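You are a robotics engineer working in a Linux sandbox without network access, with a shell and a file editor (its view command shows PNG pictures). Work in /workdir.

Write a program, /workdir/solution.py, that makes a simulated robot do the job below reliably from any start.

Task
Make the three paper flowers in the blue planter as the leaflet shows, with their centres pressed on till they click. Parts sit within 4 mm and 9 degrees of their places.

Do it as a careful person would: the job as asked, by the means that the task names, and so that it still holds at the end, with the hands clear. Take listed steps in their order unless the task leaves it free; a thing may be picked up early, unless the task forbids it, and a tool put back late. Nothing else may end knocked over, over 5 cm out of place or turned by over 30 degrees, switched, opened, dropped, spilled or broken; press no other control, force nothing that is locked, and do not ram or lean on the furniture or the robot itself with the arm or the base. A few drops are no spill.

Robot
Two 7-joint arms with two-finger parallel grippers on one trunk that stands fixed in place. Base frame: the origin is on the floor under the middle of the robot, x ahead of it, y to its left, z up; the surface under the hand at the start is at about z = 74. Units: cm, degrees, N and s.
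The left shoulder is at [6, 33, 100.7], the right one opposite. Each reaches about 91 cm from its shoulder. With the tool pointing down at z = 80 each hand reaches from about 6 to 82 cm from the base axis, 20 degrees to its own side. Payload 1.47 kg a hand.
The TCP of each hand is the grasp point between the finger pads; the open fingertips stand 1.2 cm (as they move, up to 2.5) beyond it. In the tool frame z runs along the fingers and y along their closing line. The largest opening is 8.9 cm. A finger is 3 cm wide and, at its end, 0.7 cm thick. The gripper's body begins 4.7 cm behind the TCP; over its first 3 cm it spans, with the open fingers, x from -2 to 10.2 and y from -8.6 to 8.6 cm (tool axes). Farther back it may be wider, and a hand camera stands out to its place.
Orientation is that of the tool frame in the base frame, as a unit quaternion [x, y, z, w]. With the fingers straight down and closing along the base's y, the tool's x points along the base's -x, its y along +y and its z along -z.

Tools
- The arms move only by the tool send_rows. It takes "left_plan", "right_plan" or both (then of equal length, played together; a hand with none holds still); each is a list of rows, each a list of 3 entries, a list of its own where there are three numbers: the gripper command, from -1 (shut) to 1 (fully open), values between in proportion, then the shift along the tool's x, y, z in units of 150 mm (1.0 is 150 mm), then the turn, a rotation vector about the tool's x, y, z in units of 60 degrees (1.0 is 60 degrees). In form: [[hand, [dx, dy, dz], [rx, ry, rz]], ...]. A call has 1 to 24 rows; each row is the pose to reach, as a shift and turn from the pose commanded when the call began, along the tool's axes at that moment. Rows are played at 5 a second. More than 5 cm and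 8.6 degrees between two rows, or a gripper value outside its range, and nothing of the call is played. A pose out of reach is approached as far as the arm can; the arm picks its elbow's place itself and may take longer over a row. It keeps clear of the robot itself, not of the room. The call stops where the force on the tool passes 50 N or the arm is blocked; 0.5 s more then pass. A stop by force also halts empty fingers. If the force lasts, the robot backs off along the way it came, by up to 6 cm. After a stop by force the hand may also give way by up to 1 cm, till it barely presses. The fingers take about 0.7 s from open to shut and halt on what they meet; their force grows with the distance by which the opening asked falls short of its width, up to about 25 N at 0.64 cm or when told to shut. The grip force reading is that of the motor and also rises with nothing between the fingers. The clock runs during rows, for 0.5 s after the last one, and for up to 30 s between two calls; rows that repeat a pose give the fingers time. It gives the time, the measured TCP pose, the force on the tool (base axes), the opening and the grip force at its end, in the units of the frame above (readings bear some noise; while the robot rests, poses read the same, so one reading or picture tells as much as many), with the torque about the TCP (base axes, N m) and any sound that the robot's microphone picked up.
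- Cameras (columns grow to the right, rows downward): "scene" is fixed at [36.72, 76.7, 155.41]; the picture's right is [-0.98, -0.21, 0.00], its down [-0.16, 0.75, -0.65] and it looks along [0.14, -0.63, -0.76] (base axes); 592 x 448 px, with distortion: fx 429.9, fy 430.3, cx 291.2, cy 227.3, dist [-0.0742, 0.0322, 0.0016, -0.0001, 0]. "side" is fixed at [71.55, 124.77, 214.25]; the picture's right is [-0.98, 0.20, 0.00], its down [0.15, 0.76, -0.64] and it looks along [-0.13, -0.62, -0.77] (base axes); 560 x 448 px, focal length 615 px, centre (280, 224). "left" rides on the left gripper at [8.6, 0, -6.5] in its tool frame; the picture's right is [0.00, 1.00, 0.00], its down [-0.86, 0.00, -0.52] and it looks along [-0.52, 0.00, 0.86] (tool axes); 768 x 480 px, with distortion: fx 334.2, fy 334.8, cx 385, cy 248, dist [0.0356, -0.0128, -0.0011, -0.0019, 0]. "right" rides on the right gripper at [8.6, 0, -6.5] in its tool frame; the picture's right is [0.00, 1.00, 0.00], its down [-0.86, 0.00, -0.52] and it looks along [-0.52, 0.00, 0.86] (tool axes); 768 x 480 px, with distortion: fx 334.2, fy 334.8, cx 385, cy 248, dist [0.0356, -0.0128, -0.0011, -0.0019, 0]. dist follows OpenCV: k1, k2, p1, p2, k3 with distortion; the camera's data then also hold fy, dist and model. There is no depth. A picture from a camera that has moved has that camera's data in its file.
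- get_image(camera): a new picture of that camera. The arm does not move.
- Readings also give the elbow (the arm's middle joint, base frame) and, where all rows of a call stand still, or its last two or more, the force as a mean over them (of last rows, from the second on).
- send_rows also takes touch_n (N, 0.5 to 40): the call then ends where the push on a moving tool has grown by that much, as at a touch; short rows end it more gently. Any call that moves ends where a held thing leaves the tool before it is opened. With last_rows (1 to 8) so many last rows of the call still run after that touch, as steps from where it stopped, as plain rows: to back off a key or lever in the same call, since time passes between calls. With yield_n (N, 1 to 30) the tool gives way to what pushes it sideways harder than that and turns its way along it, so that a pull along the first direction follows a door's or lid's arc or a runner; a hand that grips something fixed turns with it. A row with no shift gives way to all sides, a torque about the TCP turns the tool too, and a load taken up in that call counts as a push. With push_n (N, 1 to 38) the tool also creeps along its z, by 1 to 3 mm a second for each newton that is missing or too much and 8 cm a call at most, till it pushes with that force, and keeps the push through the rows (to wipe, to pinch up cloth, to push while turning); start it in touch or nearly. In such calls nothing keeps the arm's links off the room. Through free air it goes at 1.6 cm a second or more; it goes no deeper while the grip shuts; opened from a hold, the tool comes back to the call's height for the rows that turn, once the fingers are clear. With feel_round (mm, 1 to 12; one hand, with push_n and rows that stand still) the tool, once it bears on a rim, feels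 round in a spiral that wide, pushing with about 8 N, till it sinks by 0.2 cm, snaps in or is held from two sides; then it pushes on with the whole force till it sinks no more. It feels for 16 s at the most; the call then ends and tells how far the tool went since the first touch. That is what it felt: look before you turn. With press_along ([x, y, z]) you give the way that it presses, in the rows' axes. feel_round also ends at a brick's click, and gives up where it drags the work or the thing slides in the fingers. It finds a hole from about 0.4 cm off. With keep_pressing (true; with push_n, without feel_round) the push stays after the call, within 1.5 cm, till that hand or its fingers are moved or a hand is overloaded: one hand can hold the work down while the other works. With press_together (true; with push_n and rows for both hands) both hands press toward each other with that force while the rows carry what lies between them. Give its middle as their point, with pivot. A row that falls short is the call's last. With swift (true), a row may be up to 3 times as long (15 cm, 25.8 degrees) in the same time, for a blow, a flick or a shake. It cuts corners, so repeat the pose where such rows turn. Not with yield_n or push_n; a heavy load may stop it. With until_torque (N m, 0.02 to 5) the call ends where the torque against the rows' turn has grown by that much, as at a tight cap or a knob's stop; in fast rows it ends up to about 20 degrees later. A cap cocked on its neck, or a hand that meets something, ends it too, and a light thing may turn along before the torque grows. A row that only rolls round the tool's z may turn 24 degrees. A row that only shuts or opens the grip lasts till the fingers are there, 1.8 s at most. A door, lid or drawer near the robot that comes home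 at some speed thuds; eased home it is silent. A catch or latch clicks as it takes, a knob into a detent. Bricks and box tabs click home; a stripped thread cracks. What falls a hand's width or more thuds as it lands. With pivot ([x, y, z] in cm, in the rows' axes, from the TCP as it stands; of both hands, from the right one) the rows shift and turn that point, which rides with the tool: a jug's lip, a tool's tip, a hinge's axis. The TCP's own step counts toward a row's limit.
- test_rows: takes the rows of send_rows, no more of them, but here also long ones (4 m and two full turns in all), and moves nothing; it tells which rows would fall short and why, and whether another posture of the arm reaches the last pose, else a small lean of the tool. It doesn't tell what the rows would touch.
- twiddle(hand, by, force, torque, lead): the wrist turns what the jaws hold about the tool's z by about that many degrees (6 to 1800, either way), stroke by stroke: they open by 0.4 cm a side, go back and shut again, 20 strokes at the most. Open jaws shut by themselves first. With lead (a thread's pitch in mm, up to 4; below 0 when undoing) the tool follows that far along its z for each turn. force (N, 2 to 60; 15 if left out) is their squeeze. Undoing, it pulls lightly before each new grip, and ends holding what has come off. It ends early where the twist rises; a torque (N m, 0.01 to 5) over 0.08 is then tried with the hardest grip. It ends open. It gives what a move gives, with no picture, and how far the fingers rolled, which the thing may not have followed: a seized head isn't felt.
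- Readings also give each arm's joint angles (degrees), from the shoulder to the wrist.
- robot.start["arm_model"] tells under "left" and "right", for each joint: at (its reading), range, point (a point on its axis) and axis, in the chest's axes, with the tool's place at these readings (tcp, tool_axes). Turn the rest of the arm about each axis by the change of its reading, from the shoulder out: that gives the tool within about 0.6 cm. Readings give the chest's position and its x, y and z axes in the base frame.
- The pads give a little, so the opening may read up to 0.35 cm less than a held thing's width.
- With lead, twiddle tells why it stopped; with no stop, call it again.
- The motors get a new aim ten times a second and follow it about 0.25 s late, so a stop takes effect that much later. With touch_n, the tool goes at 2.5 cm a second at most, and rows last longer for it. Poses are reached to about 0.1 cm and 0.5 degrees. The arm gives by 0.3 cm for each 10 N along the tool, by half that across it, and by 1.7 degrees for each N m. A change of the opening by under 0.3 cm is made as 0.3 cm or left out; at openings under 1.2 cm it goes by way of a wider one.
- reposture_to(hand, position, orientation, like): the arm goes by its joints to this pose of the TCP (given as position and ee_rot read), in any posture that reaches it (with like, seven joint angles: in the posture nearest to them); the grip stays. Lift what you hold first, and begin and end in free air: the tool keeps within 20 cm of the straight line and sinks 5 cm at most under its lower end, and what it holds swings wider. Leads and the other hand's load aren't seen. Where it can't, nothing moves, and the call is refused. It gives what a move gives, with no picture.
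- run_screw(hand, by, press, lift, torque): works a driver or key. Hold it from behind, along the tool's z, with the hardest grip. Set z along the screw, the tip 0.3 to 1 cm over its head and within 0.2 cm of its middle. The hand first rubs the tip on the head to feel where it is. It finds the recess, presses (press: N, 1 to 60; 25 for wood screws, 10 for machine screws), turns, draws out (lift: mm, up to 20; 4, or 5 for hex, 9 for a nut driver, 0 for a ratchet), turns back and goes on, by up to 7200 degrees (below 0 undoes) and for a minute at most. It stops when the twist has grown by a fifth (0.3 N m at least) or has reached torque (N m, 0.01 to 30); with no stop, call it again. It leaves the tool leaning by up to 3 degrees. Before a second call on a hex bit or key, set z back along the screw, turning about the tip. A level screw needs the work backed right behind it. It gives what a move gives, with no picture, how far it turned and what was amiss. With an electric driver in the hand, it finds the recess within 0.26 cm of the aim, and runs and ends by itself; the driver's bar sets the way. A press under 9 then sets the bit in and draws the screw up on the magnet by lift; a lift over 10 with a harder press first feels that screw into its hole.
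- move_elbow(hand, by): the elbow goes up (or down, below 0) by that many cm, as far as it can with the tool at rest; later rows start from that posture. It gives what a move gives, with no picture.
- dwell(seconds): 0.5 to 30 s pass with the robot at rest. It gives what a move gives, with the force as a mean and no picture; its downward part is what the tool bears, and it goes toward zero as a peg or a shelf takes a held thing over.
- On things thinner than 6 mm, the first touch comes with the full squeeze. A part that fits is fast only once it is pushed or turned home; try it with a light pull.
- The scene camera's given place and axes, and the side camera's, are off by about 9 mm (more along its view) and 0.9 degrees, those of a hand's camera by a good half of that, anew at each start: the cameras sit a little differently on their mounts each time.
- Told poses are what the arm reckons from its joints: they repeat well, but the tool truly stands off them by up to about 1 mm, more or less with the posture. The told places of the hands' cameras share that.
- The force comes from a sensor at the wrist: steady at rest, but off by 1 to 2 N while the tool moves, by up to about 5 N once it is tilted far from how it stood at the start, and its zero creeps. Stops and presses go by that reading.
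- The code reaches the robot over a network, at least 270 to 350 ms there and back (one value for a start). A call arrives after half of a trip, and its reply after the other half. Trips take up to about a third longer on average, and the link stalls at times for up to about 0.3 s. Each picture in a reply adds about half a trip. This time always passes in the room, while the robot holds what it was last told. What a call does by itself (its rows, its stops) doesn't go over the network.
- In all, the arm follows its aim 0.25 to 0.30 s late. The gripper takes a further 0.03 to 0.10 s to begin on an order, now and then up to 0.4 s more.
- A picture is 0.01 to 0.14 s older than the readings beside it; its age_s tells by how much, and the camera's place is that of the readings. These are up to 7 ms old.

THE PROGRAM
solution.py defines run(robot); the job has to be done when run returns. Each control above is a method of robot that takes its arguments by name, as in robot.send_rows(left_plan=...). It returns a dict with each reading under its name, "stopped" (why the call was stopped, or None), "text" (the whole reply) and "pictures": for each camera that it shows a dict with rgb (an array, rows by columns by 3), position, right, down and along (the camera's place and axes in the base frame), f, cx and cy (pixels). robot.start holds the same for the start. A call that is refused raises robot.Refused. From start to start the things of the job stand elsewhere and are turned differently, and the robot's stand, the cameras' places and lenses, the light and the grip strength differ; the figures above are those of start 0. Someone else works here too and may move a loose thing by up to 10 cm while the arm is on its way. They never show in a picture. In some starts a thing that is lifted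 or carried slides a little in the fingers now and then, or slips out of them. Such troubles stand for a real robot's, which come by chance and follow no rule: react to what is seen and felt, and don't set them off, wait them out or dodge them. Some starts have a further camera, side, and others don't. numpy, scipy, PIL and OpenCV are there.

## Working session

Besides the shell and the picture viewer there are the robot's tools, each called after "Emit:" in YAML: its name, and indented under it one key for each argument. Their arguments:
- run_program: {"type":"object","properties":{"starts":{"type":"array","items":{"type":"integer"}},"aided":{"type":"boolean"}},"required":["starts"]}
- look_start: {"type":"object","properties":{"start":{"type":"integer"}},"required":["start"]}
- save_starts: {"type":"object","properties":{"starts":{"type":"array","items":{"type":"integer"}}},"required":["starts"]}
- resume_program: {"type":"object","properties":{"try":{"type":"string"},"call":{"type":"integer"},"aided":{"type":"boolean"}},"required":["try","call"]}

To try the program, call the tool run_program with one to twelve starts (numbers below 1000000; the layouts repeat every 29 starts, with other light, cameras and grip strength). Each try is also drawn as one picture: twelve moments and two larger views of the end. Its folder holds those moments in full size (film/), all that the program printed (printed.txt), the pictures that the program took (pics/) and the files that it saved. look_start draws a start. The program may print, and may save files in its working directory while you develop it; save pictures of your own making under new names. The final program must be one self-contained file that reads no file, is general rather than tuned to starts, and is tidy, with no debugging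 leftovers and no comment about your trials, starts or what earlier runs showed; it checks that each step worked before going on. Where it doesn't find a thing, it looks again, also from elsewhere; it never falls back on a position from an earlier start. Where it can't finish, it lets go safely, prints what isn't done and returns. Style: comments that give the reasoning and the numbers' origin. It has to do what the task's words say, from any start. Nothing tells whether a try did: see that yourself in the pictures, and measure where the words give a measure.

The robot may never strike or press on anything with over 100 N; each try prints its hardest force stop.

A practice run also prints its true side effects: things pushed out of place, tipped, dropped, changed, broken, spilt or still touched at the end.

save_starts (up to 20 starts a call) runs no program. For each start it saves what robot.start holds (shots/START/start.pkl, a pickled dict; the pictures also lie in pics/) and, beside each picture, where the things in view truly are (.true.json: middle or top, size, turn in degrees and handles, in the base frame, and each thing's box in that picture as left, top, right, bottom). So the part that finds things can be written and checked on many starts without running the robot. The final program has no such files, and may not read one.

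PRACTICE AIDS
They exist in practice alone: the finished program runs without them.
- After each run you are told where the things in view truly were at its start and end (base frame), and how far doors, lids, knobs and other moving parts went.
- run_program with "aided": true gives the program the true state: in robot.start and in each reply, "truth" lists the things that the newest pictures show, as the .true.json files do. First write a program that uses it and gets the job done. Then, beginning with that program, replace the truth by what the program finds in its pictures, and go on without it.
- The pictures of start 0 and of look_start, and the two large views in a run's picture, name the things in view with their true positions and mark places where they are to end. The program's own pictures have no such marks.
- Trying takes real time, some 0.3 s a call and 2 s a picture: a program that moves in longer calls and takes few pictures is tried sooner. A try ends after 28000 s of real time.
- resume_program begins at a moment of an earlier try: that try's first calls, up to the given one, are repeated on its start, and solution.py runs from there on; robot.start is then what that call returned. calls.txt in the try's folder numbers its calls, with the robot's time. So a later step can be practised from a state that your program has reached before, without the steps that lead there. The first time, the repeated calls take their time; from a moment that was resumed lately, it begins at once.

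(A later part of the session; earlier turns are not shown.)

```bash
cd /workdir/w; cat src/a_base.py src/b_parts.py src/c_vision.py
```

```text
"""Make three paper flowers in the blue planter.

The hand cameras are calibrated on the planter's holes. Parts are found by colour and
located by fitting their outlines to several pictures. Each is taken by its hub with the
corners of the finger pads, the hand leaning so that its camera looks down the hub, and is
lowered on to its stem by sight and touch. Every step is checked before the next.

Units are cm, degrees and N. A pose is a 4x4 matrix in the base frame.
"""
import collections
import copy
import functools
import itertools

import cv2
import numpy as np
from scipy import ndimage
from scipy.optimize import least_squares
from scipy.spatial.transform import Rotation


class Trouble(Exception):
    """A step went wrong, or cannot be done from the present state."""


# ---------------------------------------------------------------- geometry

UP = np.array([0.0, 0.0, 1.0])
norm = np.linalg.norm


def rotation(vector):
    return cv2.Rodrigues(np.radians(np.asarray(vector, float)))[0]


def turn_of(matrix):
    return np.degrees(Rotation.from_matrix(matrix[:3, :3]).as_rotvec())


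def frame(point=(0, 0, 0), axes=None):
    pose = np.eye(4)
    pose[:3, 3] = point
    if axes is not None:
        pose[:3, :3] = axes
    return pose


def rigid(pose):
    """The pose with its axes made square again, so that rounding errors cannot grow."""
    return frame(pose[:3, 3], Rotation.from_matrix(pose[:3, :3]).as_matrix())


def inverse(pose):
    return frame(-pose[:3, 3] @ pose[:3, :3], pose[:3, :3].T)


def apply(pose, points):
    return np.asarray(points, float) @ pose[:3, :3].T + pose[:3, 3]


def shifted(pose, vector):
    return frame(pose[:3, 3] + vector, pose[:3, :3])


def spin(angle):
    return frame(axes=rotation(UP * angle))


def heading(vector):
    return np.degrees(np.arctan2(vector[1], vector[0]))


def angle_between(a, b):
    return np.degrees(np.arctan2(norm(np.cross(a, b)), np.dot(a, b)))


def wrap(angle, period=360.0):
    return (angle + period / 2) % period - period / 2


def tipped(axis):
    """The shortest rotation that takes z to this axis."""
    about = np.cross(UP, axis)
    about = about / norm(about) if norm(about) > 1e-6 else np.array([1.0, 0, 0])
    return rotation(about * angle_between(UP, axis))


def leaning(yaw, pitch):
    """Tool axes. At pitch 0 the fingers point down; at yaw 0 the camera is on the robot's side.
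    A pitch below 0 leans the hand away from the camera, which then rides over the fingertips."""
    return rotation([0, 0, yaw]) @ rotation([0, 180 - pitch, 0])


def between(start, end, part):
    turn = turn_of(inverse(start) @ end)
    return frame(start[:3, 3] * (1 - part) + end[:3, 3] * part, start[:3, :3] @ rotation(turn * part))


def circle(radius, z, count=20):
    angles = np.arange(count) * 2 * np.pi / count
    return np.column_stack([radius * np.cos(angles), radius * np.sin(angles), np.full(count, z)])


def lathe(*profile):
    """Points of a round solid, from (radius, height) pairs."""
    return np.vstack([circle(radius, z) for radius, z in profile])


def grid(*ranges):
    return np.stack(np.meshgrid(*ranges, indexing="ij"), -1)


def corners(low, high):
    return grid(*zip(low, high)).reshape(-1, 3).astype(float)


# ---------------------------------------------------------------- the things of the job

TABLE = 74.0
BOARD = 0.8                      # thickness of the boards that some parts lie on
PLANTER_SIZE = (24.0, 5.4, 4.7)
HOLES = (-8.8, 8.8, 0.0)         # along the planter; the ends first, as the tall flower overhangs them
HOLE_DEPTH = 3.5
SOCKET_HEIGHT = 2.8              # the stems wait in wooden sockets
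COLLAR = 5.25                    # a stem's foot to the top of its collar
TIP = 3.1                        # length of the thin wooden tip over the green shaft


class Kind:
    """A shape, as measured in calibrated close-ups. Its frame is at its foot, z along its axis.
    The outlines are convex solids and thin sheets; folds is its symmetry, 0 if it is round."""

    def __init__(self, name, solids, sheets=(), radius=0.0, bore=0.0, folds=0):
        self.name, self.radius, self.bore, self.folds = name, radius, bore, folds
        outlines = list(solids) + list(sheets)
        self.points = np.vstack(outlines)
        self.cuts = np.cumsum([len(outline) for outline in outlines])[:-1]
        self.solids = len(solids)
        self.height = max(solid[:, 2].max() for solid in solids)
        self.span = norm(self.points[:, :2], axis=1).max()
        self.middle = np.array([0, 0, (self.points[:, 2].min() + self.height) / 2])
        self.cloud = np.vstack([solid[::4] for solid in solids] + [sheet[::3] for sheet in sheets])
        self.marks = self.cloud                 # the points that a picture of it should show
        self.core = None                        # a piece that is left out when it is compared with a picture
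        self.blank, self.blank_side = None, 0   # a piece of another colour, seen from above (1) or below (-1)

    def above(self, depth):
        """What shows of this shape when it stands so deep in a hole."""
        shape = copy.copy(self)
        shape.points = np.maximum(self.points, [-np.inf, -np.inf, depth])
        return shape


def petalled(name, radius, height, bore, folds, profile, cup):
    """A hub with petals. A petal's profile lists radius, half width and height; its sides curl up."""
    r, half, z = np.array(profile).T
    side = np.column_stack([r, half, z + cup * half ** 2])
    petal = np.vstack([side, side[::-1] * [1, -1, 1]])
    petals = [apply(spin(360 * i / folds), petal) for i in range(folds)]
    kind = Kind(name, [lathe((radius, 0), (radius, height))], petals, radius, bore, folds)
    kind.core = Kind("hub", [lathe((radius - 0.1, 0.2), (radius - 0.1, height))])   # bore, peg and shaded side
    kind.marks = kind.cloud[norm(kind.cloud[:, :2], axis=1) > kind.span / 2]
    return kind


def stem_kind(name, length):
    """Only the green of a stem is drawn, as its tip has the colour of the table."""
    shaft = lathe((0.52, 0), (0.52, length - TIP))
    collar = lathe((0.52, COLLAR - 0.65), (0.9, COLLAR - 0.2), (0.9, COLLAR))
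    kind = Kind(name, [shaft, collar], radius=0.52)
    kind.height = length
    kind.blank, kind.blank_side = Kind("tip", [lathe((0.29, length - TIP), (0.29, length))]), 1
    kind.cloud = np.vstack([circle(0.3 if z > length - TIP else 0.52, z, 4) for z in np.arange(length, 0, -1.1)]
                           + [circle(0.9, COLLAR, 6)])
    kind.marks = lathe((0.7, length - TIP), (0.7, length - TIP - 2.5))
    return kind


def planter_kind():
    length, width, height = PLANTER_SIZE
    kind = Kind("planter", [corners((-length / 2, -width / 2, 0), (length / 2, width / 2, height))], folds=2)
    kind.cloud = grid(np.linspace(-length / 2, length / 2, 21), [-width / 2, 0, width / 2],
                      np.linspace(1, height, 4)).reshape(-1, 3)
    return kind


PLANTER = planter_kind()
HOLE = Kind("hole", [circle(1.4, 0)])   # with the rim that has to show round it
SOCKET = Kind("socket", [lathe((1.6, 0), (1.6, SOCKET_HEIGHT))])
SHORT, TALL = stem_kind("short stem", 13.6), stem_kind("tall stem", 17.6)
LEAF = petalled("leaf pair", 0.92, 1.33, 0.62, 2, cup=-0.03, profile=[
    (0.9, 0.3, 0.2), (1.2, 0.55, 0.24), (1.6, 0.87, 0.36), (2.0, 1.06, 0.5), (2.4, 1.12, 0.64),
    (3.0, 0.92, 0.88), (3.5, 0.5, 1.13), (3.97, 0.01, 1.38)])
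LARGE = petalled("large ring", 0.8, 1.1, 0.35, 8, cup=-0.04, profile=[
    (0.8, 0.33, 0.2), (1.6, 0.7, 0.4), (2.3, 1.06, 0.66), (2.7, 1.04, 0.84), (3.1, 0.93, 1.03),
    (3.5, 0.62, 1.28), (3.79, 0.08, 1.48)])
SMALL = petalled("small ring", 0.8, 1.3, 0.35, 6, cup=-0.04, profile=[
    (0.8, 0.2, 0.12), (1.2, 0.5, 0.27), (1.6, 0.78, 0.47), (1.97, 0.89, 0.7), (2.27, 0.79, 0.88),
    (2.53, 0.49, 1.06), (2.67, 0.05, 1.2)])
CENTRE = Kind("centre", [lathe((1.04, 0), (1.04, 1.03), (0.72, 1.55))], radius=1.04, bore=0.33)
CENTRE.blank, CENTRE.blank_side = Kind("bore", [circle(CENTRE.bore, 0)]), -1
STEMS = (SHORT, TALL)


class Thing:
    def __init__(self, kind, colour, pose):
        self.kind, self.colour, self.pose = kind, colour, pose
        self.flower = None    # the hole of the planter that it is mounted over
        self.sunk = 0.0       # how much of its height is out of sight
        self.failed = []      # the tool axes with which it could not be taken
        self.misfit = 1.0     # how badly its last fit agreed with the pictures
        self.clicked = False  # whether it has been heard to snap on

    def __str__(self):
        return f"{self.colour} {self.kind.name}"

    @property
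    def shape(self):
        return self.kind.above(self.sunk) if self.sunk else self.kind

    @property
    def top(self):
        return apply(self.pose, self.kind.points)[:, 2].max()

    @property
    def middle(self):
        return apply(self.pose, self.kind.middle)

    @property
    def cloud(self):
        return apply(self.pose, self.kind.cloud)

    @property
    def tilt(self):
        return angle_between(self.pose[:3, 2], UP)


def fingertip(gap):
    """How far the fingertips stand beyond the TCP. Each finger swings on 5.5 cm links."""
    return np.sqrt(5.5 ** 2 - (gap / 2 - 0.9) ** 2) - 3.0


def finger_boxes(gap):
    """The finger on the +y side as boxes in the tool frame: pad, back plate, and links."""
    tip, y = fingertip(gap), gap / 2
    return [((-1.5, y, tip - 3.9), (1.5, y + 0.7, tip)),
            ((-0.9, y, tip - 3.9), (0.9, y + 1.4, tip - 0.9)),
            ((-1.5, y, tip - 5.3), (1.5, y + 2.2, tip - 3.6)),
            ((-1.5, y, tip - 6.5), (1.5, y + 3.6, tip - 4.9)),
            ((-1.5, 0, -9.0), (1.5, max(6.3, y + 4.2), tip - 6.0))]


# ---------------------------------------------------------------- vision

CAMERA_IN_TOOL = rigid(frame((8.6, 0, -6.5), np.array([[0, 1, 0], [-0.8562, 0, -0.5166], [-0.5166, 0, 0.8562]]).T))

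# Colours as (log R/G, log B/G) less those of the table in the same camera, which takes out shade
# and colour cast. Wood has several: the table, its dark grain, its glare, and the boards.
COLOURS = {"wood": [(0.0, 0.0), (0.04, -0.07), (-0.05, 0.08), (-0.10, -0.01)],
           "white": [(-0.21, 0.22)], "blue": [(-0.39, 0.39)], "pink": [(0.33, 0.46)],
           "purple": [(0.03, 0.71)], "orange": [(0.19, -0.29), (0.26, -0.45)],
           "yellow": [(-0.06, -0.63), (0.05, -0.6), (0.05, -0.42)], "green": [(-0.57, -0.27), (-0.48, -0.33)]}
# Glare pales these colours. The paler tones count only where they are much brighter than the table.
GLARE = {"white": [(-0.28, 0.3)], "yellow": [(-0.14, -0.45), (-0.22, -0.3)]}
NAMES = list(COLOURS)
# Petals tint their own shadow, and the planter's sides are as blue as its top. These are told
# from the thing by being darker than the brightest of it nearby, by this much (log).
SHADOW = {"pink": 0.7, "orange": 0.7, "purple": 0.7, "blue": 0.5}


def chroma(rgb):
    """Per pixel: log R/G, log B/G, log G, and by how much overexposure may have cut the first."""
    r, g, b = np.moveaxis(np.log(rgb.astype(np.float32) + 4), -1, 0)
    return np.stack([r - g, b - g, g, np.float32(0.2) * (rgb[..., 0] > 248)], -1)


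def colour_distances(tones):
    slack = tones[..., 3] / 2
    red, blue, dim = tones[..., 0] + slack, tones[..., 1], np.maximum(0.45 - tones[..., 2], 0) ** 2

    def squared_distance(a, b):
        return np.maximum(np.abs(red - a) - slack, 0) ** 2 + (blue - b) ** 2

    return np.sqrt([np.min([squared_distance(*tone) for tone in COLOURS[name]]
                           + [squared_distance(*tone) + dim for tone in GLARE.get(name, ())], axis=0) for name in NAMES])


def likeness(tones, colour, cell):
    """From 0 to 1: whether each pixel is nearer to this colour than to any other."""
    distances, own = colour_distances(tones), NAMES.index(colour)
    labels = distances.argmin(0)
    # Blends at an edge pass through third colours, so only those that fill some area are rivals.
    rivals = [i for i in range(len(NAMES)) if i != own
              and (NAMES[i] == "wood" or cv2.erode((labels == i).astype(np.uint8), disc(0.25 / cell)).any())]
    lead = distances[rivals].min(0) - distances[own] + 0.12 * (colour == "green")   # blur eats into dark green
    like = np.clip(0.5 + lead / 0.12, 0, 1)
    if colour in SHADOW:
        nearby = np.ones((int(1.0 / cell) | 1,) * 2, np.uint8)
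        brightest = cv2.dilate(np.where(like > 0.9, tones[..., 2], -9).astype(np.float32), nearby)
        like *= np.clip(0.5 + (tones[..., 2] - brightest + SHADOW[colour]) / 0.3, 0, 1)
    if colour == "yellow":   # a centre's bore shows as a dark spot within the yellow
        light = np.where(like > 0.5, tones[..., 2], -3).astype(np.float32)
        like *= np.clip((tones[..., 2] - cv2.morphologyEx(light, cv2.MORPH_CLOSE, disc(0.45 / cell)) + 0.6) / 0.35, 0, 1)
    return like.astype(np.float32)


def disc(radius):
    return cv2.getStructuringElement(cv2.MORPH_ELLIPSE, (2 * round(radius) + 1,) * 2)


def paint(canvas, kind, pixels, value=255):
    """Fill a shape's silhouette, given the pixels of its points."""
    for i, outline in enumerate(np.split(np.round(pixels * 8).astype(np.int32), kind.cuts)):
        cv2.fillPoly(canvas, [cv2.convexHull(outline) if i < kind.solids else outline], value, shift=3)


class View:
    """A picture of a hand camera, with the state of that hand when it was taken."""

    def __init__(self, picture, arm):
        self.arm, self.rgb, self.gap = arm, picture["rgb"], arm.gap
        axes = np.column_stack([picture[name] for name in ("right", "down", "along")])
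        self.told, self.told_tool = rigid(frame(picture["position"], axes)), arm.told
        self.focal = np.array([picture["f"], picture.get("fy", picture["f"])])
        self.centre = np.array([picture["cx"], picture["cy"]])
        self.lens = np.array(picture.get("dist", np.zeros(5)), float)
        self.size = np.array(self.rgb.shape[1::-1])
        self.load, self.hold = arm.load, arm.hold

    @property
    def camera(self):
        return shifted(self.told @ self.arm.mount, self.arm.offset)

    @property
    def tool(self):
        return shifted(self.told @ inverse(self.arm.camera_in_tool), self.arm.offset)

    def imagined(self, tool):
        """The same camera with the tool at another pose, to tell what it would have in sight there."""
        view = copy.copy(self)
        view.told = shifted(tool, -self.arm.offset) @ self.arm.camera_in_tool
        view.gap, view.load, view.hold = self.arm.gap, self.arm.load, self.arm.hold
        return view

    def labels(self):
        tones = chroma(cv2.GaussianBlur(self.rgb, (0, 0), 0.8)) - self.arm.table_colour
        return colour_distances(tones).argmin(0).astype(np.uint8)

    def bare(self):
        """Where the picture shows a stretch of wood, rather than a speck of brown in something else."""
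        wood = (self.labels == NAMES.index("wood")) & (chroma(self.rgb)[..., 2] > self.arm.table_colour[2] - 1.1)
        return cv2.erode(cv2.morphologyEx(wood.astype(np.uint8), cv2.MORPH_OPEN, disc(9)), disc(2)) * self.unhidden()

    def distort(self, flat):
        """Pixels of points on the camera's plane z = 1. The lens model holds only within the picture."""
        k1, k2, p1, p2, k3 = self.lens
        x, y = flat[..., 0], flat[..., 1]
        r2 = np.minimum(x * x + y * y, 2.2)
        radial = 1 + r2 * (k1 + r2 * (k2 + r2 * k3))
        bent = np.stack([x * radial + 2 * p1 * x * y + p2 * (r2 + 2 * x * x),
                         y * radial + 2 * p2 * x * y + p1 * (r2 + 2 * y * y)], -1)
        return bent * self.focal + self.centre

    def project(self, points):
        local = apply(inverse(self.camera), points)
        return self.distort(np.clip(local[..., :2] / np.maximum(local[..., 2:], 0.1), -9, 9))

    def frames(self, points):
        return np.all(np.abs(self.project(points) - self.size / 2) < self.size / 2, axis=-1)

    def sample(self, image, pixels, blend=cv2.INTER_LINEAR):
        return cv2.remap(image, pixels.astype(np.float32), None, blend)

    def unhidden(self, shapes=()):
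        """1 where neither the fingers nor these shapes (kind, pose) are, with 5 pixels to spare."""
        fingers = Kind("fingers", [corners(*box) * [1, side, 1] for box in finger_boxes(self.gap)[:4] for side in (1, -1)])
        canvas = np.zeros(self.rgb.shape[:2], np.uint8)
        for kind, pose in [(fingers, self.tool), *shapes]:
            paint(canvas, kind, self.project(apply(pose, kind.points)))
        canvas[[0, -1]] = canvas[:, [0, -1]] = 255
        return (cv2.dilate(canvas, disc(5)) == 0).astype(np.uint8)


class Patch:
    """An undistorted cut-out round a shape, with cells of a given size at the shape's distance.
    It holds how much each cell looks like the shape, to be compared with the drawn silhouette."""

    def __init__(self, view, shape, colour, pose, hidden=(), margin=0.6, cell=0.06):
        self.view, self.shape, self.cell, self.back = view, shape, cell, inverse(view.camera)
        local = apply(self.back @ pose, shape.points)
        self.scale = max(local[:, 2].mean(), 5.0) / cell
        flat = local[:, :2] / np.maximum(local[:, 2:], 2.0) * self.scale
        edge = view.size / 2 / view.focal * self.scale
        self.corner = np.floor(np.clip(flat.min(0) - margin / cell, -edge, edge))
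        far = np.clip(flat.max(0) + margin / cell, -edge, edge)
        self.width, self.height = np.maximum(far - self.corner, 2).astype(int)
        cells = grid(np.arange(self.height), np.arange(self.width))[..., ::-1]
        pixels = view.distort((cells + self.corner) / self.scale)
        smooth = cv2.GaussianBlur(view.rgb, (0, 0), max(0.6, 0.4 * view.focal[0] / self.scale))
        self.tones = chroma(view.sample(smooth, pixels)) - view.arm.table_colour
        self.weight = view.sample(view.unhidden(hidden), pixels).astype(np.float32)
        self.seen = likeness(self.tones, colour, cell) if colour else None
        self.hub = self.weight * self.draw(pose, shape.core) if shape.core else 0 * self.weight
        self.weight -= self.hub

    def cells(self, pose, points):
        local = apply(self.back @ pose, points)
        return local[:, :2] / np.maximum(local[:, 2:], 1.0) * self.scale - self.corner

    def draw(self, pose, shape=None):
        """A silhouette, drawn three times as fine for soft edges."""
        shape = shape or self.shape
        canvas = np.zeros((3 * self.height, 3 * self.width), np.uint8)
        paint(canvas, shape, 3 * self.cells(pose, shape.points) + 1)
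        if shape.blank and (inverse(self.back @ pose)[2, 3] - shape.blank.middle[2]) * shape.blank_side > 0:
            paint(canvas, shape.blank, 3 * self.cells(pose, shape.blank.points) + 1, 0)
        return cv2.resize(canvas, (self.width, self.height), interpolation=cv2.INTER_AREA) / np.float32(255)

    def difference(self, pose):
        """Drawn less seen. Blur moves all colour edges in or out a little, so an even rim is taken off."""
        drawn = self.draw(pose)
        wrong, rim = (cv2.GaussianBlur(image * self.weight, (0, 0), 1.3) for image in
                      (drawn - self.seen, cv2.morphologyEx(drawn, cv2.MORPH_GRADIENT, disc(1))))
        return wrong - rim * np.clip(np.vdot(wrong, rim) / (np.vdot(rim, rim) + 1), -0.6, 0.6)

    def areas(self, pose):
        """The areas that disagree, that are drawn and in sight, and that are drawn at all."""
        drawn = self.draw(pose)
        wrong = np.clip(2 * np.abs(self.difference(pose)) - 0.4, 0, 1) * cv2.dilate(drawn, disc(0.3 / self.cell))
        lacking = max(0, np.sum(self.hub * (1 - 3 * self.seen)))   # a third of a hub, at least, shows its colour
        return np.array([wrong.sum() + lacking, (drawn * self.weight + self.hub).sum(), drawn.sum()]) * self.cell ** 2


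def misfit(patches, pose):
    """The share of the visible silhouette that disagrees with the pictures; 1 if little is visible."""
    wrong, visible, drawn = sum(patch.areas(pose) for patch in patches)
    return wrong / visible if visible > 0.1 * drawn + 0.5 else 1.0


def fit(patches, kind, expected, spread, start=None, joint=None, rounds=10):
    """The pose whose silhouettes agree best with the patches (Gauss-Newton), and its cost. spread says how
    far off the expected pose may be, along and about the axes of joint: the shape's middle, unless given."""
    joint = expected @ frame(kind.middle) if joint is None else joint
    rest = inverse(joint) @ expected

    def posed(change):
        return joint @ frame(change[:3], rotation(change[3:])) @ rest

    def residual(change):
        # Scaled so that 10 cm of outline that lie 0.2 mm off count about as much as one spread.
        pose = posed(change)
        return np.concatenate([patch.difference(pose).ravel() * 30 * patch.cell for patch in patches] + [change / spread])

    offset = np.eye(4) if start is None else inverse(joint) @ start @ inverse(rest)
    change = np.r_[offset[:3, 3], turn_of(offset)]
    lever = max(1.5, kind.span, kind.height / 2)
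    probes = 0.7 * patches[0].cell * np.r_[np.ones(3), np.full(3, np.degrees(1 / lever))]
    now = residual(change)
    for _ in range(rounds):
        jacobian = np.column_stack([(residual(change + probe) - residual(change - probe)) / (2 * probe.sum())
                                    for probe in np.diag(probes)])
        step = -np.linalg.solve(jacobian.T @ jacobian, jacobian.T @ now)
        after, step = min(((residual(change + step * gain), step * gain) for gain in (0.4, 1.0, 2.5)),
                          key=lambda trial: norm(trial[0]))
        if norm(after) > norm(now):
            break
        now, change = after, change + step
        if np.abs(step / probes).max() < 0.1:
            break
    return rigid(posed(change)), float(now @ now)


class Map:
    """The share of the views that show each colour at the cells of a level plane."""
    CELL = 0.3
    XY = grid(np.arange(17, 104, CELL), np.arange(-78, 78, CELL))

    def __init__(self, views, z, shapes=()):
        points = np.dstack([self.XY, np.full(self.XY.shape[:2], z)])
        self.votes = np.zeros((len(NAMES), *self.XY.shape[:2]), np.float32)
        for view in views:
            pixels = view.project(points)
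            load = [(view.load.kind, view.tool @ view.hold)] if view.load else []
            labels = view.sample((view.labels + 1) * view.unhidden([*shapes, *load]), pixels, cv2.INTER_NEAREST)
            self.votes += labels == np.arange(1, len(NAMES) + 1)[:, None, None]
        self.count = self.votes.sum(0)

    def share(self, colour):
        return self.votes[NAMES.index(colour)] / np.maximum(self.count, 1)

    @classmethod
    def bare(cls, views, z):
        """The cells at this height through which some view sees wood."""
        points = np.dstack([cls.XY, np.full(cls.XY.shape[:2], z)])
        return np.any([view.sample(view.bare, view.project(points), cv2.INTER_NEAREST) for view in views], axis=0)

    @classmethod
    def footprint(cls, kind, pose, grow=0.0):
        canvas = np.zeros(cls.XY.shape[:2], np.uint8)
        paint(canvas, kind, (apply(pose, kind.points)[:, 1::-1] - cls.XY[0, 0, ::-1]) / cls.CELL)
        return cv2.dilate(canvas, disc(grow / cls.CELL)) > 0

    @classmethod
    def matches(cls, share, kind, least, most):
        """Poses at which the shape's top view is full of the colour and a band round it is not."""
        size = int((kind.span + 2.0) / cls.CELL)
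        yaws = np.arange(0, 360 / kind.folds, 60 / kind.span) if kind.folds else [0.0]
        scores = []
        for yaw in yaws:
            inside = np.zeros((2 * size + 1,) * 2, np.uint8)
            paint(inside, kind, apply(spin(yaw), kind.points)[:, 1::-1] / cls.CELL + size)
            band = cv2.dilate(inside, disc(1.8 / cls.CELL)) - cv2.dilate(inside, disc(0.3 / cls.CELL))
            scores.append(cv2.filter2D(share, -1, inside / inside.sum() - band / band.sum()))
        best, which = np.max(scores, axis=0), np.argmax(scores, axis=0)
        for _ in range(most):
            cell = np.unravel_index(best.argmax(), best.shape)
            if best[cell] < least:
                return
            yield frame((*cls.XY[cell], TABLE)) @ spin(yaws[which[cell]])
            best[norm(cls.XY - cls.XY[cell], axis=-1) < max(2.0, 0.9 * kind.span)] = 0


def find_hole(view, point):
    """The middle of the planter's dark hole near this point, on the level of the point; or None."""
    cell, size = 0.05, 44
    cells = grid(*[np.arange(-size, size + 1) * cell] * 2)
    pixels = view.project(point + np.dstack([cells, np.zeros(cells.shape[:2])]))
    load = [(view.load.kind, view.tool @ view.hold)] if view.load else []
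    unhidden = view.sample(view.unhidden(load), pixels) > 0
    blue = view.sample(view.rgb[..., 2].astype(np.float32), pixels)
    depth = blue / np.maximum(cv2.morphologyEx(cv2.blur(blue, (3, 3)), cv2.MORPH_CLOSE, disc(0.9 / cell)), 1)
    blobs, count = ndimage.label((depth < 0.62) & unhidden)
    for blob in (blobs == i + 1 for i in range(count)):
        if not 0.8 < blob.sum() * cell ** 2 < 1.5:   # the holes are 1.2 cm across
            continue
        middle = cells[blob].mean(0)
        radius = norm(cells - middle, axis=-1)
        around = (radius > 0.8) & (radius < 1.0)
        on_top = view.sample(view.labels, pixels, cv2.INTER_NEAREST)[around] == NAMES.index("blue")
        if radius[blob].max() < 0.75 and unhidden[radius < 0.8].all() and on_top.mean() > 0.6:
            dark = np.clip((0.85 - depth) / 0.3, 0, 1) * (radius < 0.8)
            return point + np.r_[np.tensordot(dark, cells, 2) / dark.sum(), 0]
    return None
```

```bash
cd /workdir/w; cat src/d_arm.py src/e_motion.py
```

```text
# ---------------------------------------------------------------- arms

FULL_GAP = 8.9
WRIST_BEHIND = 24.7   # from the TCP back to the sixth joint, by the arm model
REACH = 64.7          # shoulder to wrist: 64.9 at full stretch
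BENT = 46.0           # with the elbow straighter than this the arm moves badly, so that is a last resort
PACE = 1.3            # cm a row: a stop comes 0.3 s late, and a blow at this pace stays well under 100 N
NEAREST = 27.0        # nearer than this the forearm folds on to the upper arm


class Arm:
    """One arm with its gripper and camera. Poses are where the camera says that the tool is."""

    def __init__(self, robot, name, readings):
        self.robot, self.name, self.readings = robot, name, readings
        self.side = 1 if name == "left" else -1
        model = robot.start["arm_model"][name]
        chest = frame(readings["chest position"], np.array(readings["chest axes"]).T)
        self.zero = np.array(model["at"])
        self.limits = np.array(model["range"]) + [6, -6]
        self.pivots = apply(chest, model["point"])
        self.axes = np.array(model["axis"]) @ chest[:3, :3].T
        self.axes /= norm(self.axes, axis=1, keepdims=True)
        self.tool = rigid(chest @ frame(model["tcp"], np.array(model["tool_axes"]).T))
        self.limits[5, 0] = 10        # at 0 the wrist's first and last joints line up, and it turns wildly
        self.shoulder = self.pivots[0]
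        self.camera_in_tool = CAMERA_IN_TOOL   # as it is told
        self.mount = np.eye(4)        # the camera's true place, seen from its told one
        self.offset = np.zeros(3)     # takes this arm's measurements into the frame of both
        self.error = np.eye(4)        # the tool by the camera less the tool by the joints, up to 2.5 mm
        self.table_colour = None
        self.opening = self.gap
        self.load = None              # the thing in the fingers
        self.hold = None              # its pose in the tool frame
        self.grasped = None           # the same as it was when taken, or after it last slid
        self.clicked = False          # whether a snap has been heard since this was last reset
        self.view = View(robot.start["pictures"][name], self)   # the newest picture

    @property
    def joints(self):
        return np.array(self.readings[self.name + "_joint angles"], float)

    @property
    def gap(self):
        return float(self.readings[self.name + "_finger_gap"])

    @property
    def told(self):
        axes = Rotation.from_quat(self.readings[self.name + "_ee_rot"]).as_matrix()
        return frame(self.readings[self.name + "_position"], axes)

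    @property
    def pose(self):
        told = self.told
        return frame(told[:3, 3] + self.error[:3, 3], told[:3, :3] @ self.error[:3, :3])

    def forward(self, joints):
        """The tool's pose, and each joint's point and axis."""
        axes, point = np.eye(3), np.zeros(3)
        pivots, hinges = np.empty((7, 3)), np.empty((7, 3))
        for i, turn in enumerate(self.axes * (joints - self.zero)[:, None]):
            pivots[i], hinges[i] = axes @ self.pivots[i] + point, axes @ self.axes[i]
            axes = axes @ rotation(turn)
            point = pivots[i] - axes @ self.pivots[i]
        return frame(point, axes) @ self.tool, pivots, hinges

    def solve(self, pose):
        """Joint angles for a pose, or None. The spare freedom keeps the third and fifth joints near
        zero: the elbow then stands over the line from shoulder to wrist, not out in the room."""
        wrist = pose[:3, 3] - WRIST_BEHIND * pose[:3, 2] - self.shoulder
        if norm(wrist) > REACH + 8:   # the sixth joint lies 7.6 beside the tool's axis
            return None
        joints = np.array([-self.side * heading(wrist), 15, 0, 85, 0, 70, 0])
        now, _, hinges = self.forward(joints)
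        rest = now[:3, :3].T @ pose[:3, :3]
        roll = heading([rest[0, 0] + rest[1, 1], rest[1, 0] - rest[0, 1]])
        joints[6] = roll * np.sign(hinges[6] @ now[:3, 2])
        dislike = np.array([0, 0, 16, 0, 1, 0, 0])
        for _ in range(25):
            now, pivots, hinges = self.forward(joints)
            miss = np.r_[pose[:3, 3] - now[:3, 3], 20 * np.radians(turn_of(pose[:3, :3] @ now[:3, :3].T))]
            if np.abs(miss).max() < 0.05:
                joints[6] = wrap(joints[6])
                inside = np.all((joints > self.limits[:, 0]) & (joints < self.limits[:, 1]))
                return joints if inside and NEAREST < norm(pivots[5] - self.shoulder) < REACH else None
            jacobian = np.vstack([np.cross(hinges, now[:3, 3] - pivots).T, 20 * hinges.T])
            left, gains, right = np.linalg.svd(jacobian)
            step = np.degrees((miss @ left * gains / (gains ** 2 + 0.3)) @ right[:6])
            spare = right[6]
            step -= 0.7 * spare * (spare @ (dislike * (joints + step))) / (spare @ (dislike * spare) + 0.05)
            joints += step * min(1, 25 / np.abs(step).max())
            joints[3] = max(joints[3], 12)
        return None

    def call(self, control, **arguments):
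        try:
            reply = getattr(self.robot, control)(**arguments)
        except self.robot.Refused as refusal:
            raise Trouble(f"{control} was refused: {refusal}") from None
        self.readings.update(reply)
        self.clicked |= "snap" in str(reply.get("heard"))
        if self.load:
            self.load.pose = self.pose @ self.hold
        return reply

    def send(self, poses, **options):
        back = inverse(self.pose)
        command = float(np.clip(2 * self.opening / FULL_GAP - 1, -1, 1))
        rows = [[command, ((back @ pose)[:3, 3] / 15).tolist(), (turn_of(back @ pose) / 60).tolist()] for pose in poses]
        return self.call("send_rows", **{self.name + "_plan": rows}, **options)

    def line(self, goal, step=PACE, **options):
        """Go straight to a pose; the reply says whether something stopped the tool."""
        while True:
            start = self.pose
            way = inverse(start) @ goal
            count = int(max(norm(way[:3, 3]) / step, norm(turn_of(way)) / 4)) + 1
            reply = self.send([between(start, goal, (i + 1) / count) for i in range(min(count, 24))], **options)
            if count <= 24 or reply["stopped"]:
                return reply

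    def move(self, goal, step=PACE):
        """Go straight to a pose through what should be free air. Rows count from the pose last
        aimed at, which after a push is not where the tool is; a second go makes up for that."""
        for allowed in (0.4, 1.0):
            stopped = self.line(goal, step)["stopped"]
            if stopped:
                raise Trouble(f"the {self.name} arm was stopped: {stopped}")
            if norm(self.pose[:3, 3] - goal[:3, 3]) < allowed:
                return
        raise Trouble(f"the {self.name} arm fell short")

    def swing(self, goal, joints, splits=2):
        """Go by the joints, as long runs of rows would let the elbow drift. The robot refuses
        very wide swings, which are then made in halves; False if it refuses these too."""
        axes = Rotation.from_matrix(goal[:3, :3] @ self.error[:3, :3].T)
        try:
            reply = self.call("reposture_to", hand=self.name, position=(goal[:3, 3] - self.error[:3, 3]).tolist(),
                              orientation=axes.as_quat().tolist(), like=joints.tolist())
        except Trouble:
            halfway = (self.joints + joints) / 2
            return splits > 0 and self.swing(self.forward(halfway)[0], halfway, splits - 1) \
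                and self.swing(goal, joints, splits - 1)
        if reply["stopped"]:
            raise Trouble(f"the {self.name} arm was stopped: {reply['stopped']}")
        return True

    def grip(self, opening):
        self.opening = opening
        self.send([self.pose] * 2)

    def look(self):
        self.view = View(self.call("get_image", camera=self.name)["pictures"][self.name], self)
        self.trust(self.view)
        return self.view

    def trust(self, view):
        """The camera's place agrees with the pictures better than the told pose of the tool does."""
        told, seen = view.told_tool, view.tool
        self.error = frame(seen[:3, 3] - told[:3, 3], told[:3, :3].T @ seen[:3, :3])
        if self.load:
            self.load.pose = seen @ self.hold


# ---------------------------------------------------------------- moving among things

# The rest of the hand as boxes in the tool frame, +y half: the body in three steps, the box on
# its back, the camera and the camera's stalk. Measured in the fixed cameras' pictures.
HAND = [((-2.3, 0, -8), (2.3, 5.2, -4.7)), ((-3.0, 0, -11.5), (3.0, 5.2, -8)),
        ((-3.8, 0, -16), (3.8, 5.2, -11.5)), ((-5.5, 0, -12), (-3.2, 1.8, -8)),
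        ((7.2, 0, -10), (11.3, 2.2, -5.8)), ((3.5, 0, -13.5), (8.5, 1.2, -8.5))]
LINK_RADII = np.array([9.0, 8.0, 8.0, 7.0, 5.5])
ROOMY = 2.5   # clearance for moves by the joints, whose path is known only to about 1 cm


def links(pose, pivots, hinges):
    """The arm as a chain of points: shoulder, elbow, both ends of the forearm, and down the wrist."""
    forearm = hinges[4] * (hinges[4] @ (pivots[5] - pivots[3]))
    return np.vstack([pivots[0], pivots[3], pivots[5] - forearm, pivots[5], apply(pose, [(0, 0, -25), (0, 0, -19)])])


def box_distance(points, boxes):
    low, high = np.array(boxes, float).transpose(1, 0, 2)
    outside = np.maximum(np.maximum(low - points[:, None], points[:, None] - high), 0)
    return np.sqrt((outside ** 2).sum(-1).min(initial=1e4))


def clearance(arm, pose, joints, gap, cloud, mate=None, load=None):
    """How far the arm, hand and load (kind, pose in the tool) stay from a cloud of points and the table.
    The points of mate, the flower that is being worked on, do not count against pads and load."""
    boxes = finger_boxes(gap) + HAND
    back = inverse(pose)

    def near(points):
        local = apply(back, points)
        local = local[norm(local - [1, 0, -5], axis=1) < 19]
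        local[:, 1] = np.abs(local[:, 1])
        return local

    room = box_distance(near(cloud), boxes)
    if mate is not None:   # it is centred between the fingers, so less room will do
        room = min(room, box_distance(near(mate), boxes[2:]) + 0.7)
    lowest = np.array(boxes[2:], float).mean(1) @ (pose[2, :3] * [1, 0, 1]) + pose[2, 3] - np.array(
        [np.abs(pose[2, :3]) @ [(b[0] - a[0]) / 2, b[1], (b[2] - a[2]) / 2] for a, b in boxes[2:]])
    room = min(room, lowest.min() - TABLE - BOARD)
    if load:
        kind, hold = load
        local = apply(inverse(pose @ hold), cloud) - UP * kind.height / 2
        beside = np.maximum(norm(local[:, :2], axis=1) - kind.span, 0)
        room = min(room, np.hypot(beside, np.maximum(np.abs(local[:, 2]) - kind.height / 2, 0)).min())
    chain = links(*arm.forward(joints))
    for start, end, radius in zip(chain, chain[1:], LINK_RADII):
        way, points = end - start, cloud - start
        along = np.clip(points @ way / (way @ way), 0, 1)
        room = min(room, np.sqrt(((points - along[:, None] * way) ** 2).sum(1).min()) - radius)
    return min(room, (chain[2:, 2] - LINK_RADII[1:]).min() - TABLE - BOARD)


def arm_cloud(arm, joints):
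    """An arm at rest, as points that the other arm must keep clear of."""
    pose, *hinges = arm.forward(joints)
    chain = links(pose, *hinges)
    ball = lathe((0.7, -0.7), (1, 0), (0.7, 0.7))[::3]
    skin = [start + (end - start) * part + ball * radius for start, end, radius in zip(chain, chain[1:], LINK_RADII)
            for part in np.linspace(0, 1, int(norm(end - start) / 7) + 2)]
    hand = np.vstack([corners(*box) * [1, side, 1] for box in finger_boxes(arm.gap) + HAND for side in (1, -1)])
    return np.vstack(skin + [apply(pose, hand)])


class Route:
    """Plans one arm's way among fixed points, with the opening and the load that it has now."""

    def __init__(self, arm, cloud, margin=ROOMY):
        self.arm, self.cloud, self.margin = arm, cloud, margin
        self.load = (arm.load.kind, arm.hold) if arm.load else None

    def room(self, pose, joints):
        """Clearance, counting the table and the pegs on the boards against fingertips and load too."""
        ends = apply(pose, corners(*finger_boxes(self.arm.gap)[0]) * [1, 0, 1])
        if self.load:
            ends = np.vstack([ends, apply(pose @ self.load[1], self.load[0].points)])
        return min(clearance(self.arm, pose, joints, self.arm.gap, self.cloud, load=self.load),
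                   ends[:, 2].min() - TABLE - BOARD)

    def roomy(self, pose, least):
        joints = self.arm.solve(pose)
        return joints is not None and joints[3] > BENT and self.room(pose, joints) > least

    def ladder(self, pose, joints, retreat=False):
        """Roomy places (pose, joints, corners of the way there) on the way up from a pose. The way bends where
        the reach ends or something overhangs, towards the shoulder if it can; in a retreat it does so at once."""
        least = min(self.room(pose, joints) - 0.3, 1.0)
        inwards = heading(self.arm.shoulder - pose[:3, 3])
        bends = [np.zeros(3)] + [apply(spin(inwards + turn), (far, 0, 0))
                                 for turn in (0, 180, 45, -45, 90, -90, 135, -135) for far in (1.5, 3)]
        bends = bends[2:3] * retreat + bends
        rungs, way, last = [], [pose], None
        for _ in range(10):
            if self.room(pose, joints) > self.margin:
                rungs.append((pose, joints, way))
            for bend in bends:
                higher = shifted(pose, 3 * UP + bend)
                solved = self.arm.solve(higher)
                if solved is not None and solved[3] > min(joints[3], BENT) and self.room(higher, solved) > least:
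                    pose, joints, way, last = higher, solved, way[:-1 if bend is last else None] + [higher], bend
                    break
            else:
                break
        return rungs

    def leads_out(self, pose):
        """Whether there is a way up from a pose to the free air over the flowers."""
        return any(rung[0][2, 3] > TABLE + 12 for rung in self.ladder(pose, self.arm.solve(pose)))

    def free(self, start, end):
        """Whether the way by the joints is roomy, and sags less than the 5 cm that the robot allows."""
        count = int(np.abs((end[1] - start[1]) * [1, 1, 0.7, 0.8, 0.5, 0.5, 0.25]).max() / 3) + 2
        floor = min(start[0][2, 3], end[0][2, 3]) - 4
        for part in sorted(np.arange(1, count) / count, key=lambda part: abs(part - 0.5)):
            joints = start[1] + (end[1] - start[1]) * part
            pose = self.arm.forward(joints)[0]
            if pose[2, 3] < floor or self.room(pose, joints) < self.margin:
                return False
        return True

    def straight(self, goal):
        """Whether a nearby pose can be reached on a straight line, in the posture that the arm has."""
        start, joints = self.arm.pose, self.arm.joints
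        way = inverse(start) @ goal
        length, turn = norm(way[:3, 3]), norm(turn_of(way))
        if length > 22 or turn > 35:
            return False
        least = np.clip(self.room(start, joints) - 0.3, 0.3, 1.0)
        for part in np.linspace(0, 1, int(length / 1.5 + turn / 8) + 2)[1:]:
            pose, before = between(start, goal, part), joints
            joints = self.arm.solve(pose)
            if joints is None or np.abs(joints - before).max() > 30 or self.room(pose, joints) < least:
                return False
        return True

    def plan(self, goal, start=None):
        """The lowest pair of rungs, over the start (pose, joints) and over the goal, with a free way between."""
        joints = self.arm.solve(goal)
        if joints is None or self.room(goal, joints) < -0.3:
            return None
        for retreat in (False, True):
            pairs = itertools.product(enumerate(self.ladder(*(start or (self.arm.pose, self.arm.joints)), retreat)),
                                      enumerate(self.ladder(goal, joints, retreat)))
            for (_, first), (_, last) in sorted(pairs, key=lambda pair: pair[0][0] + pair[1][0]):
                if self.free(first, last):
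                    return first, last
        return None

    def follow(self, goal):
        """Go to the goal; False if there is no way."""
        if self.straight(goal):
            self.arm.move(goal)
            return True
        for _ in range(4):
            plan = self.plan(goal)
            if plan is None:
                return False
            start, end = plan
            if len(start[2]) == 1:
                if not self.arm.swing(*end[:2]):
                    return False
                for pose in end[2][-2::-1]:
                    self.arm.move(pose)
                return True
            for pose in start[2][1:]:   # then plan again, from the posture that the arm has chosen
                self.arm.move(pose)
        return False
```

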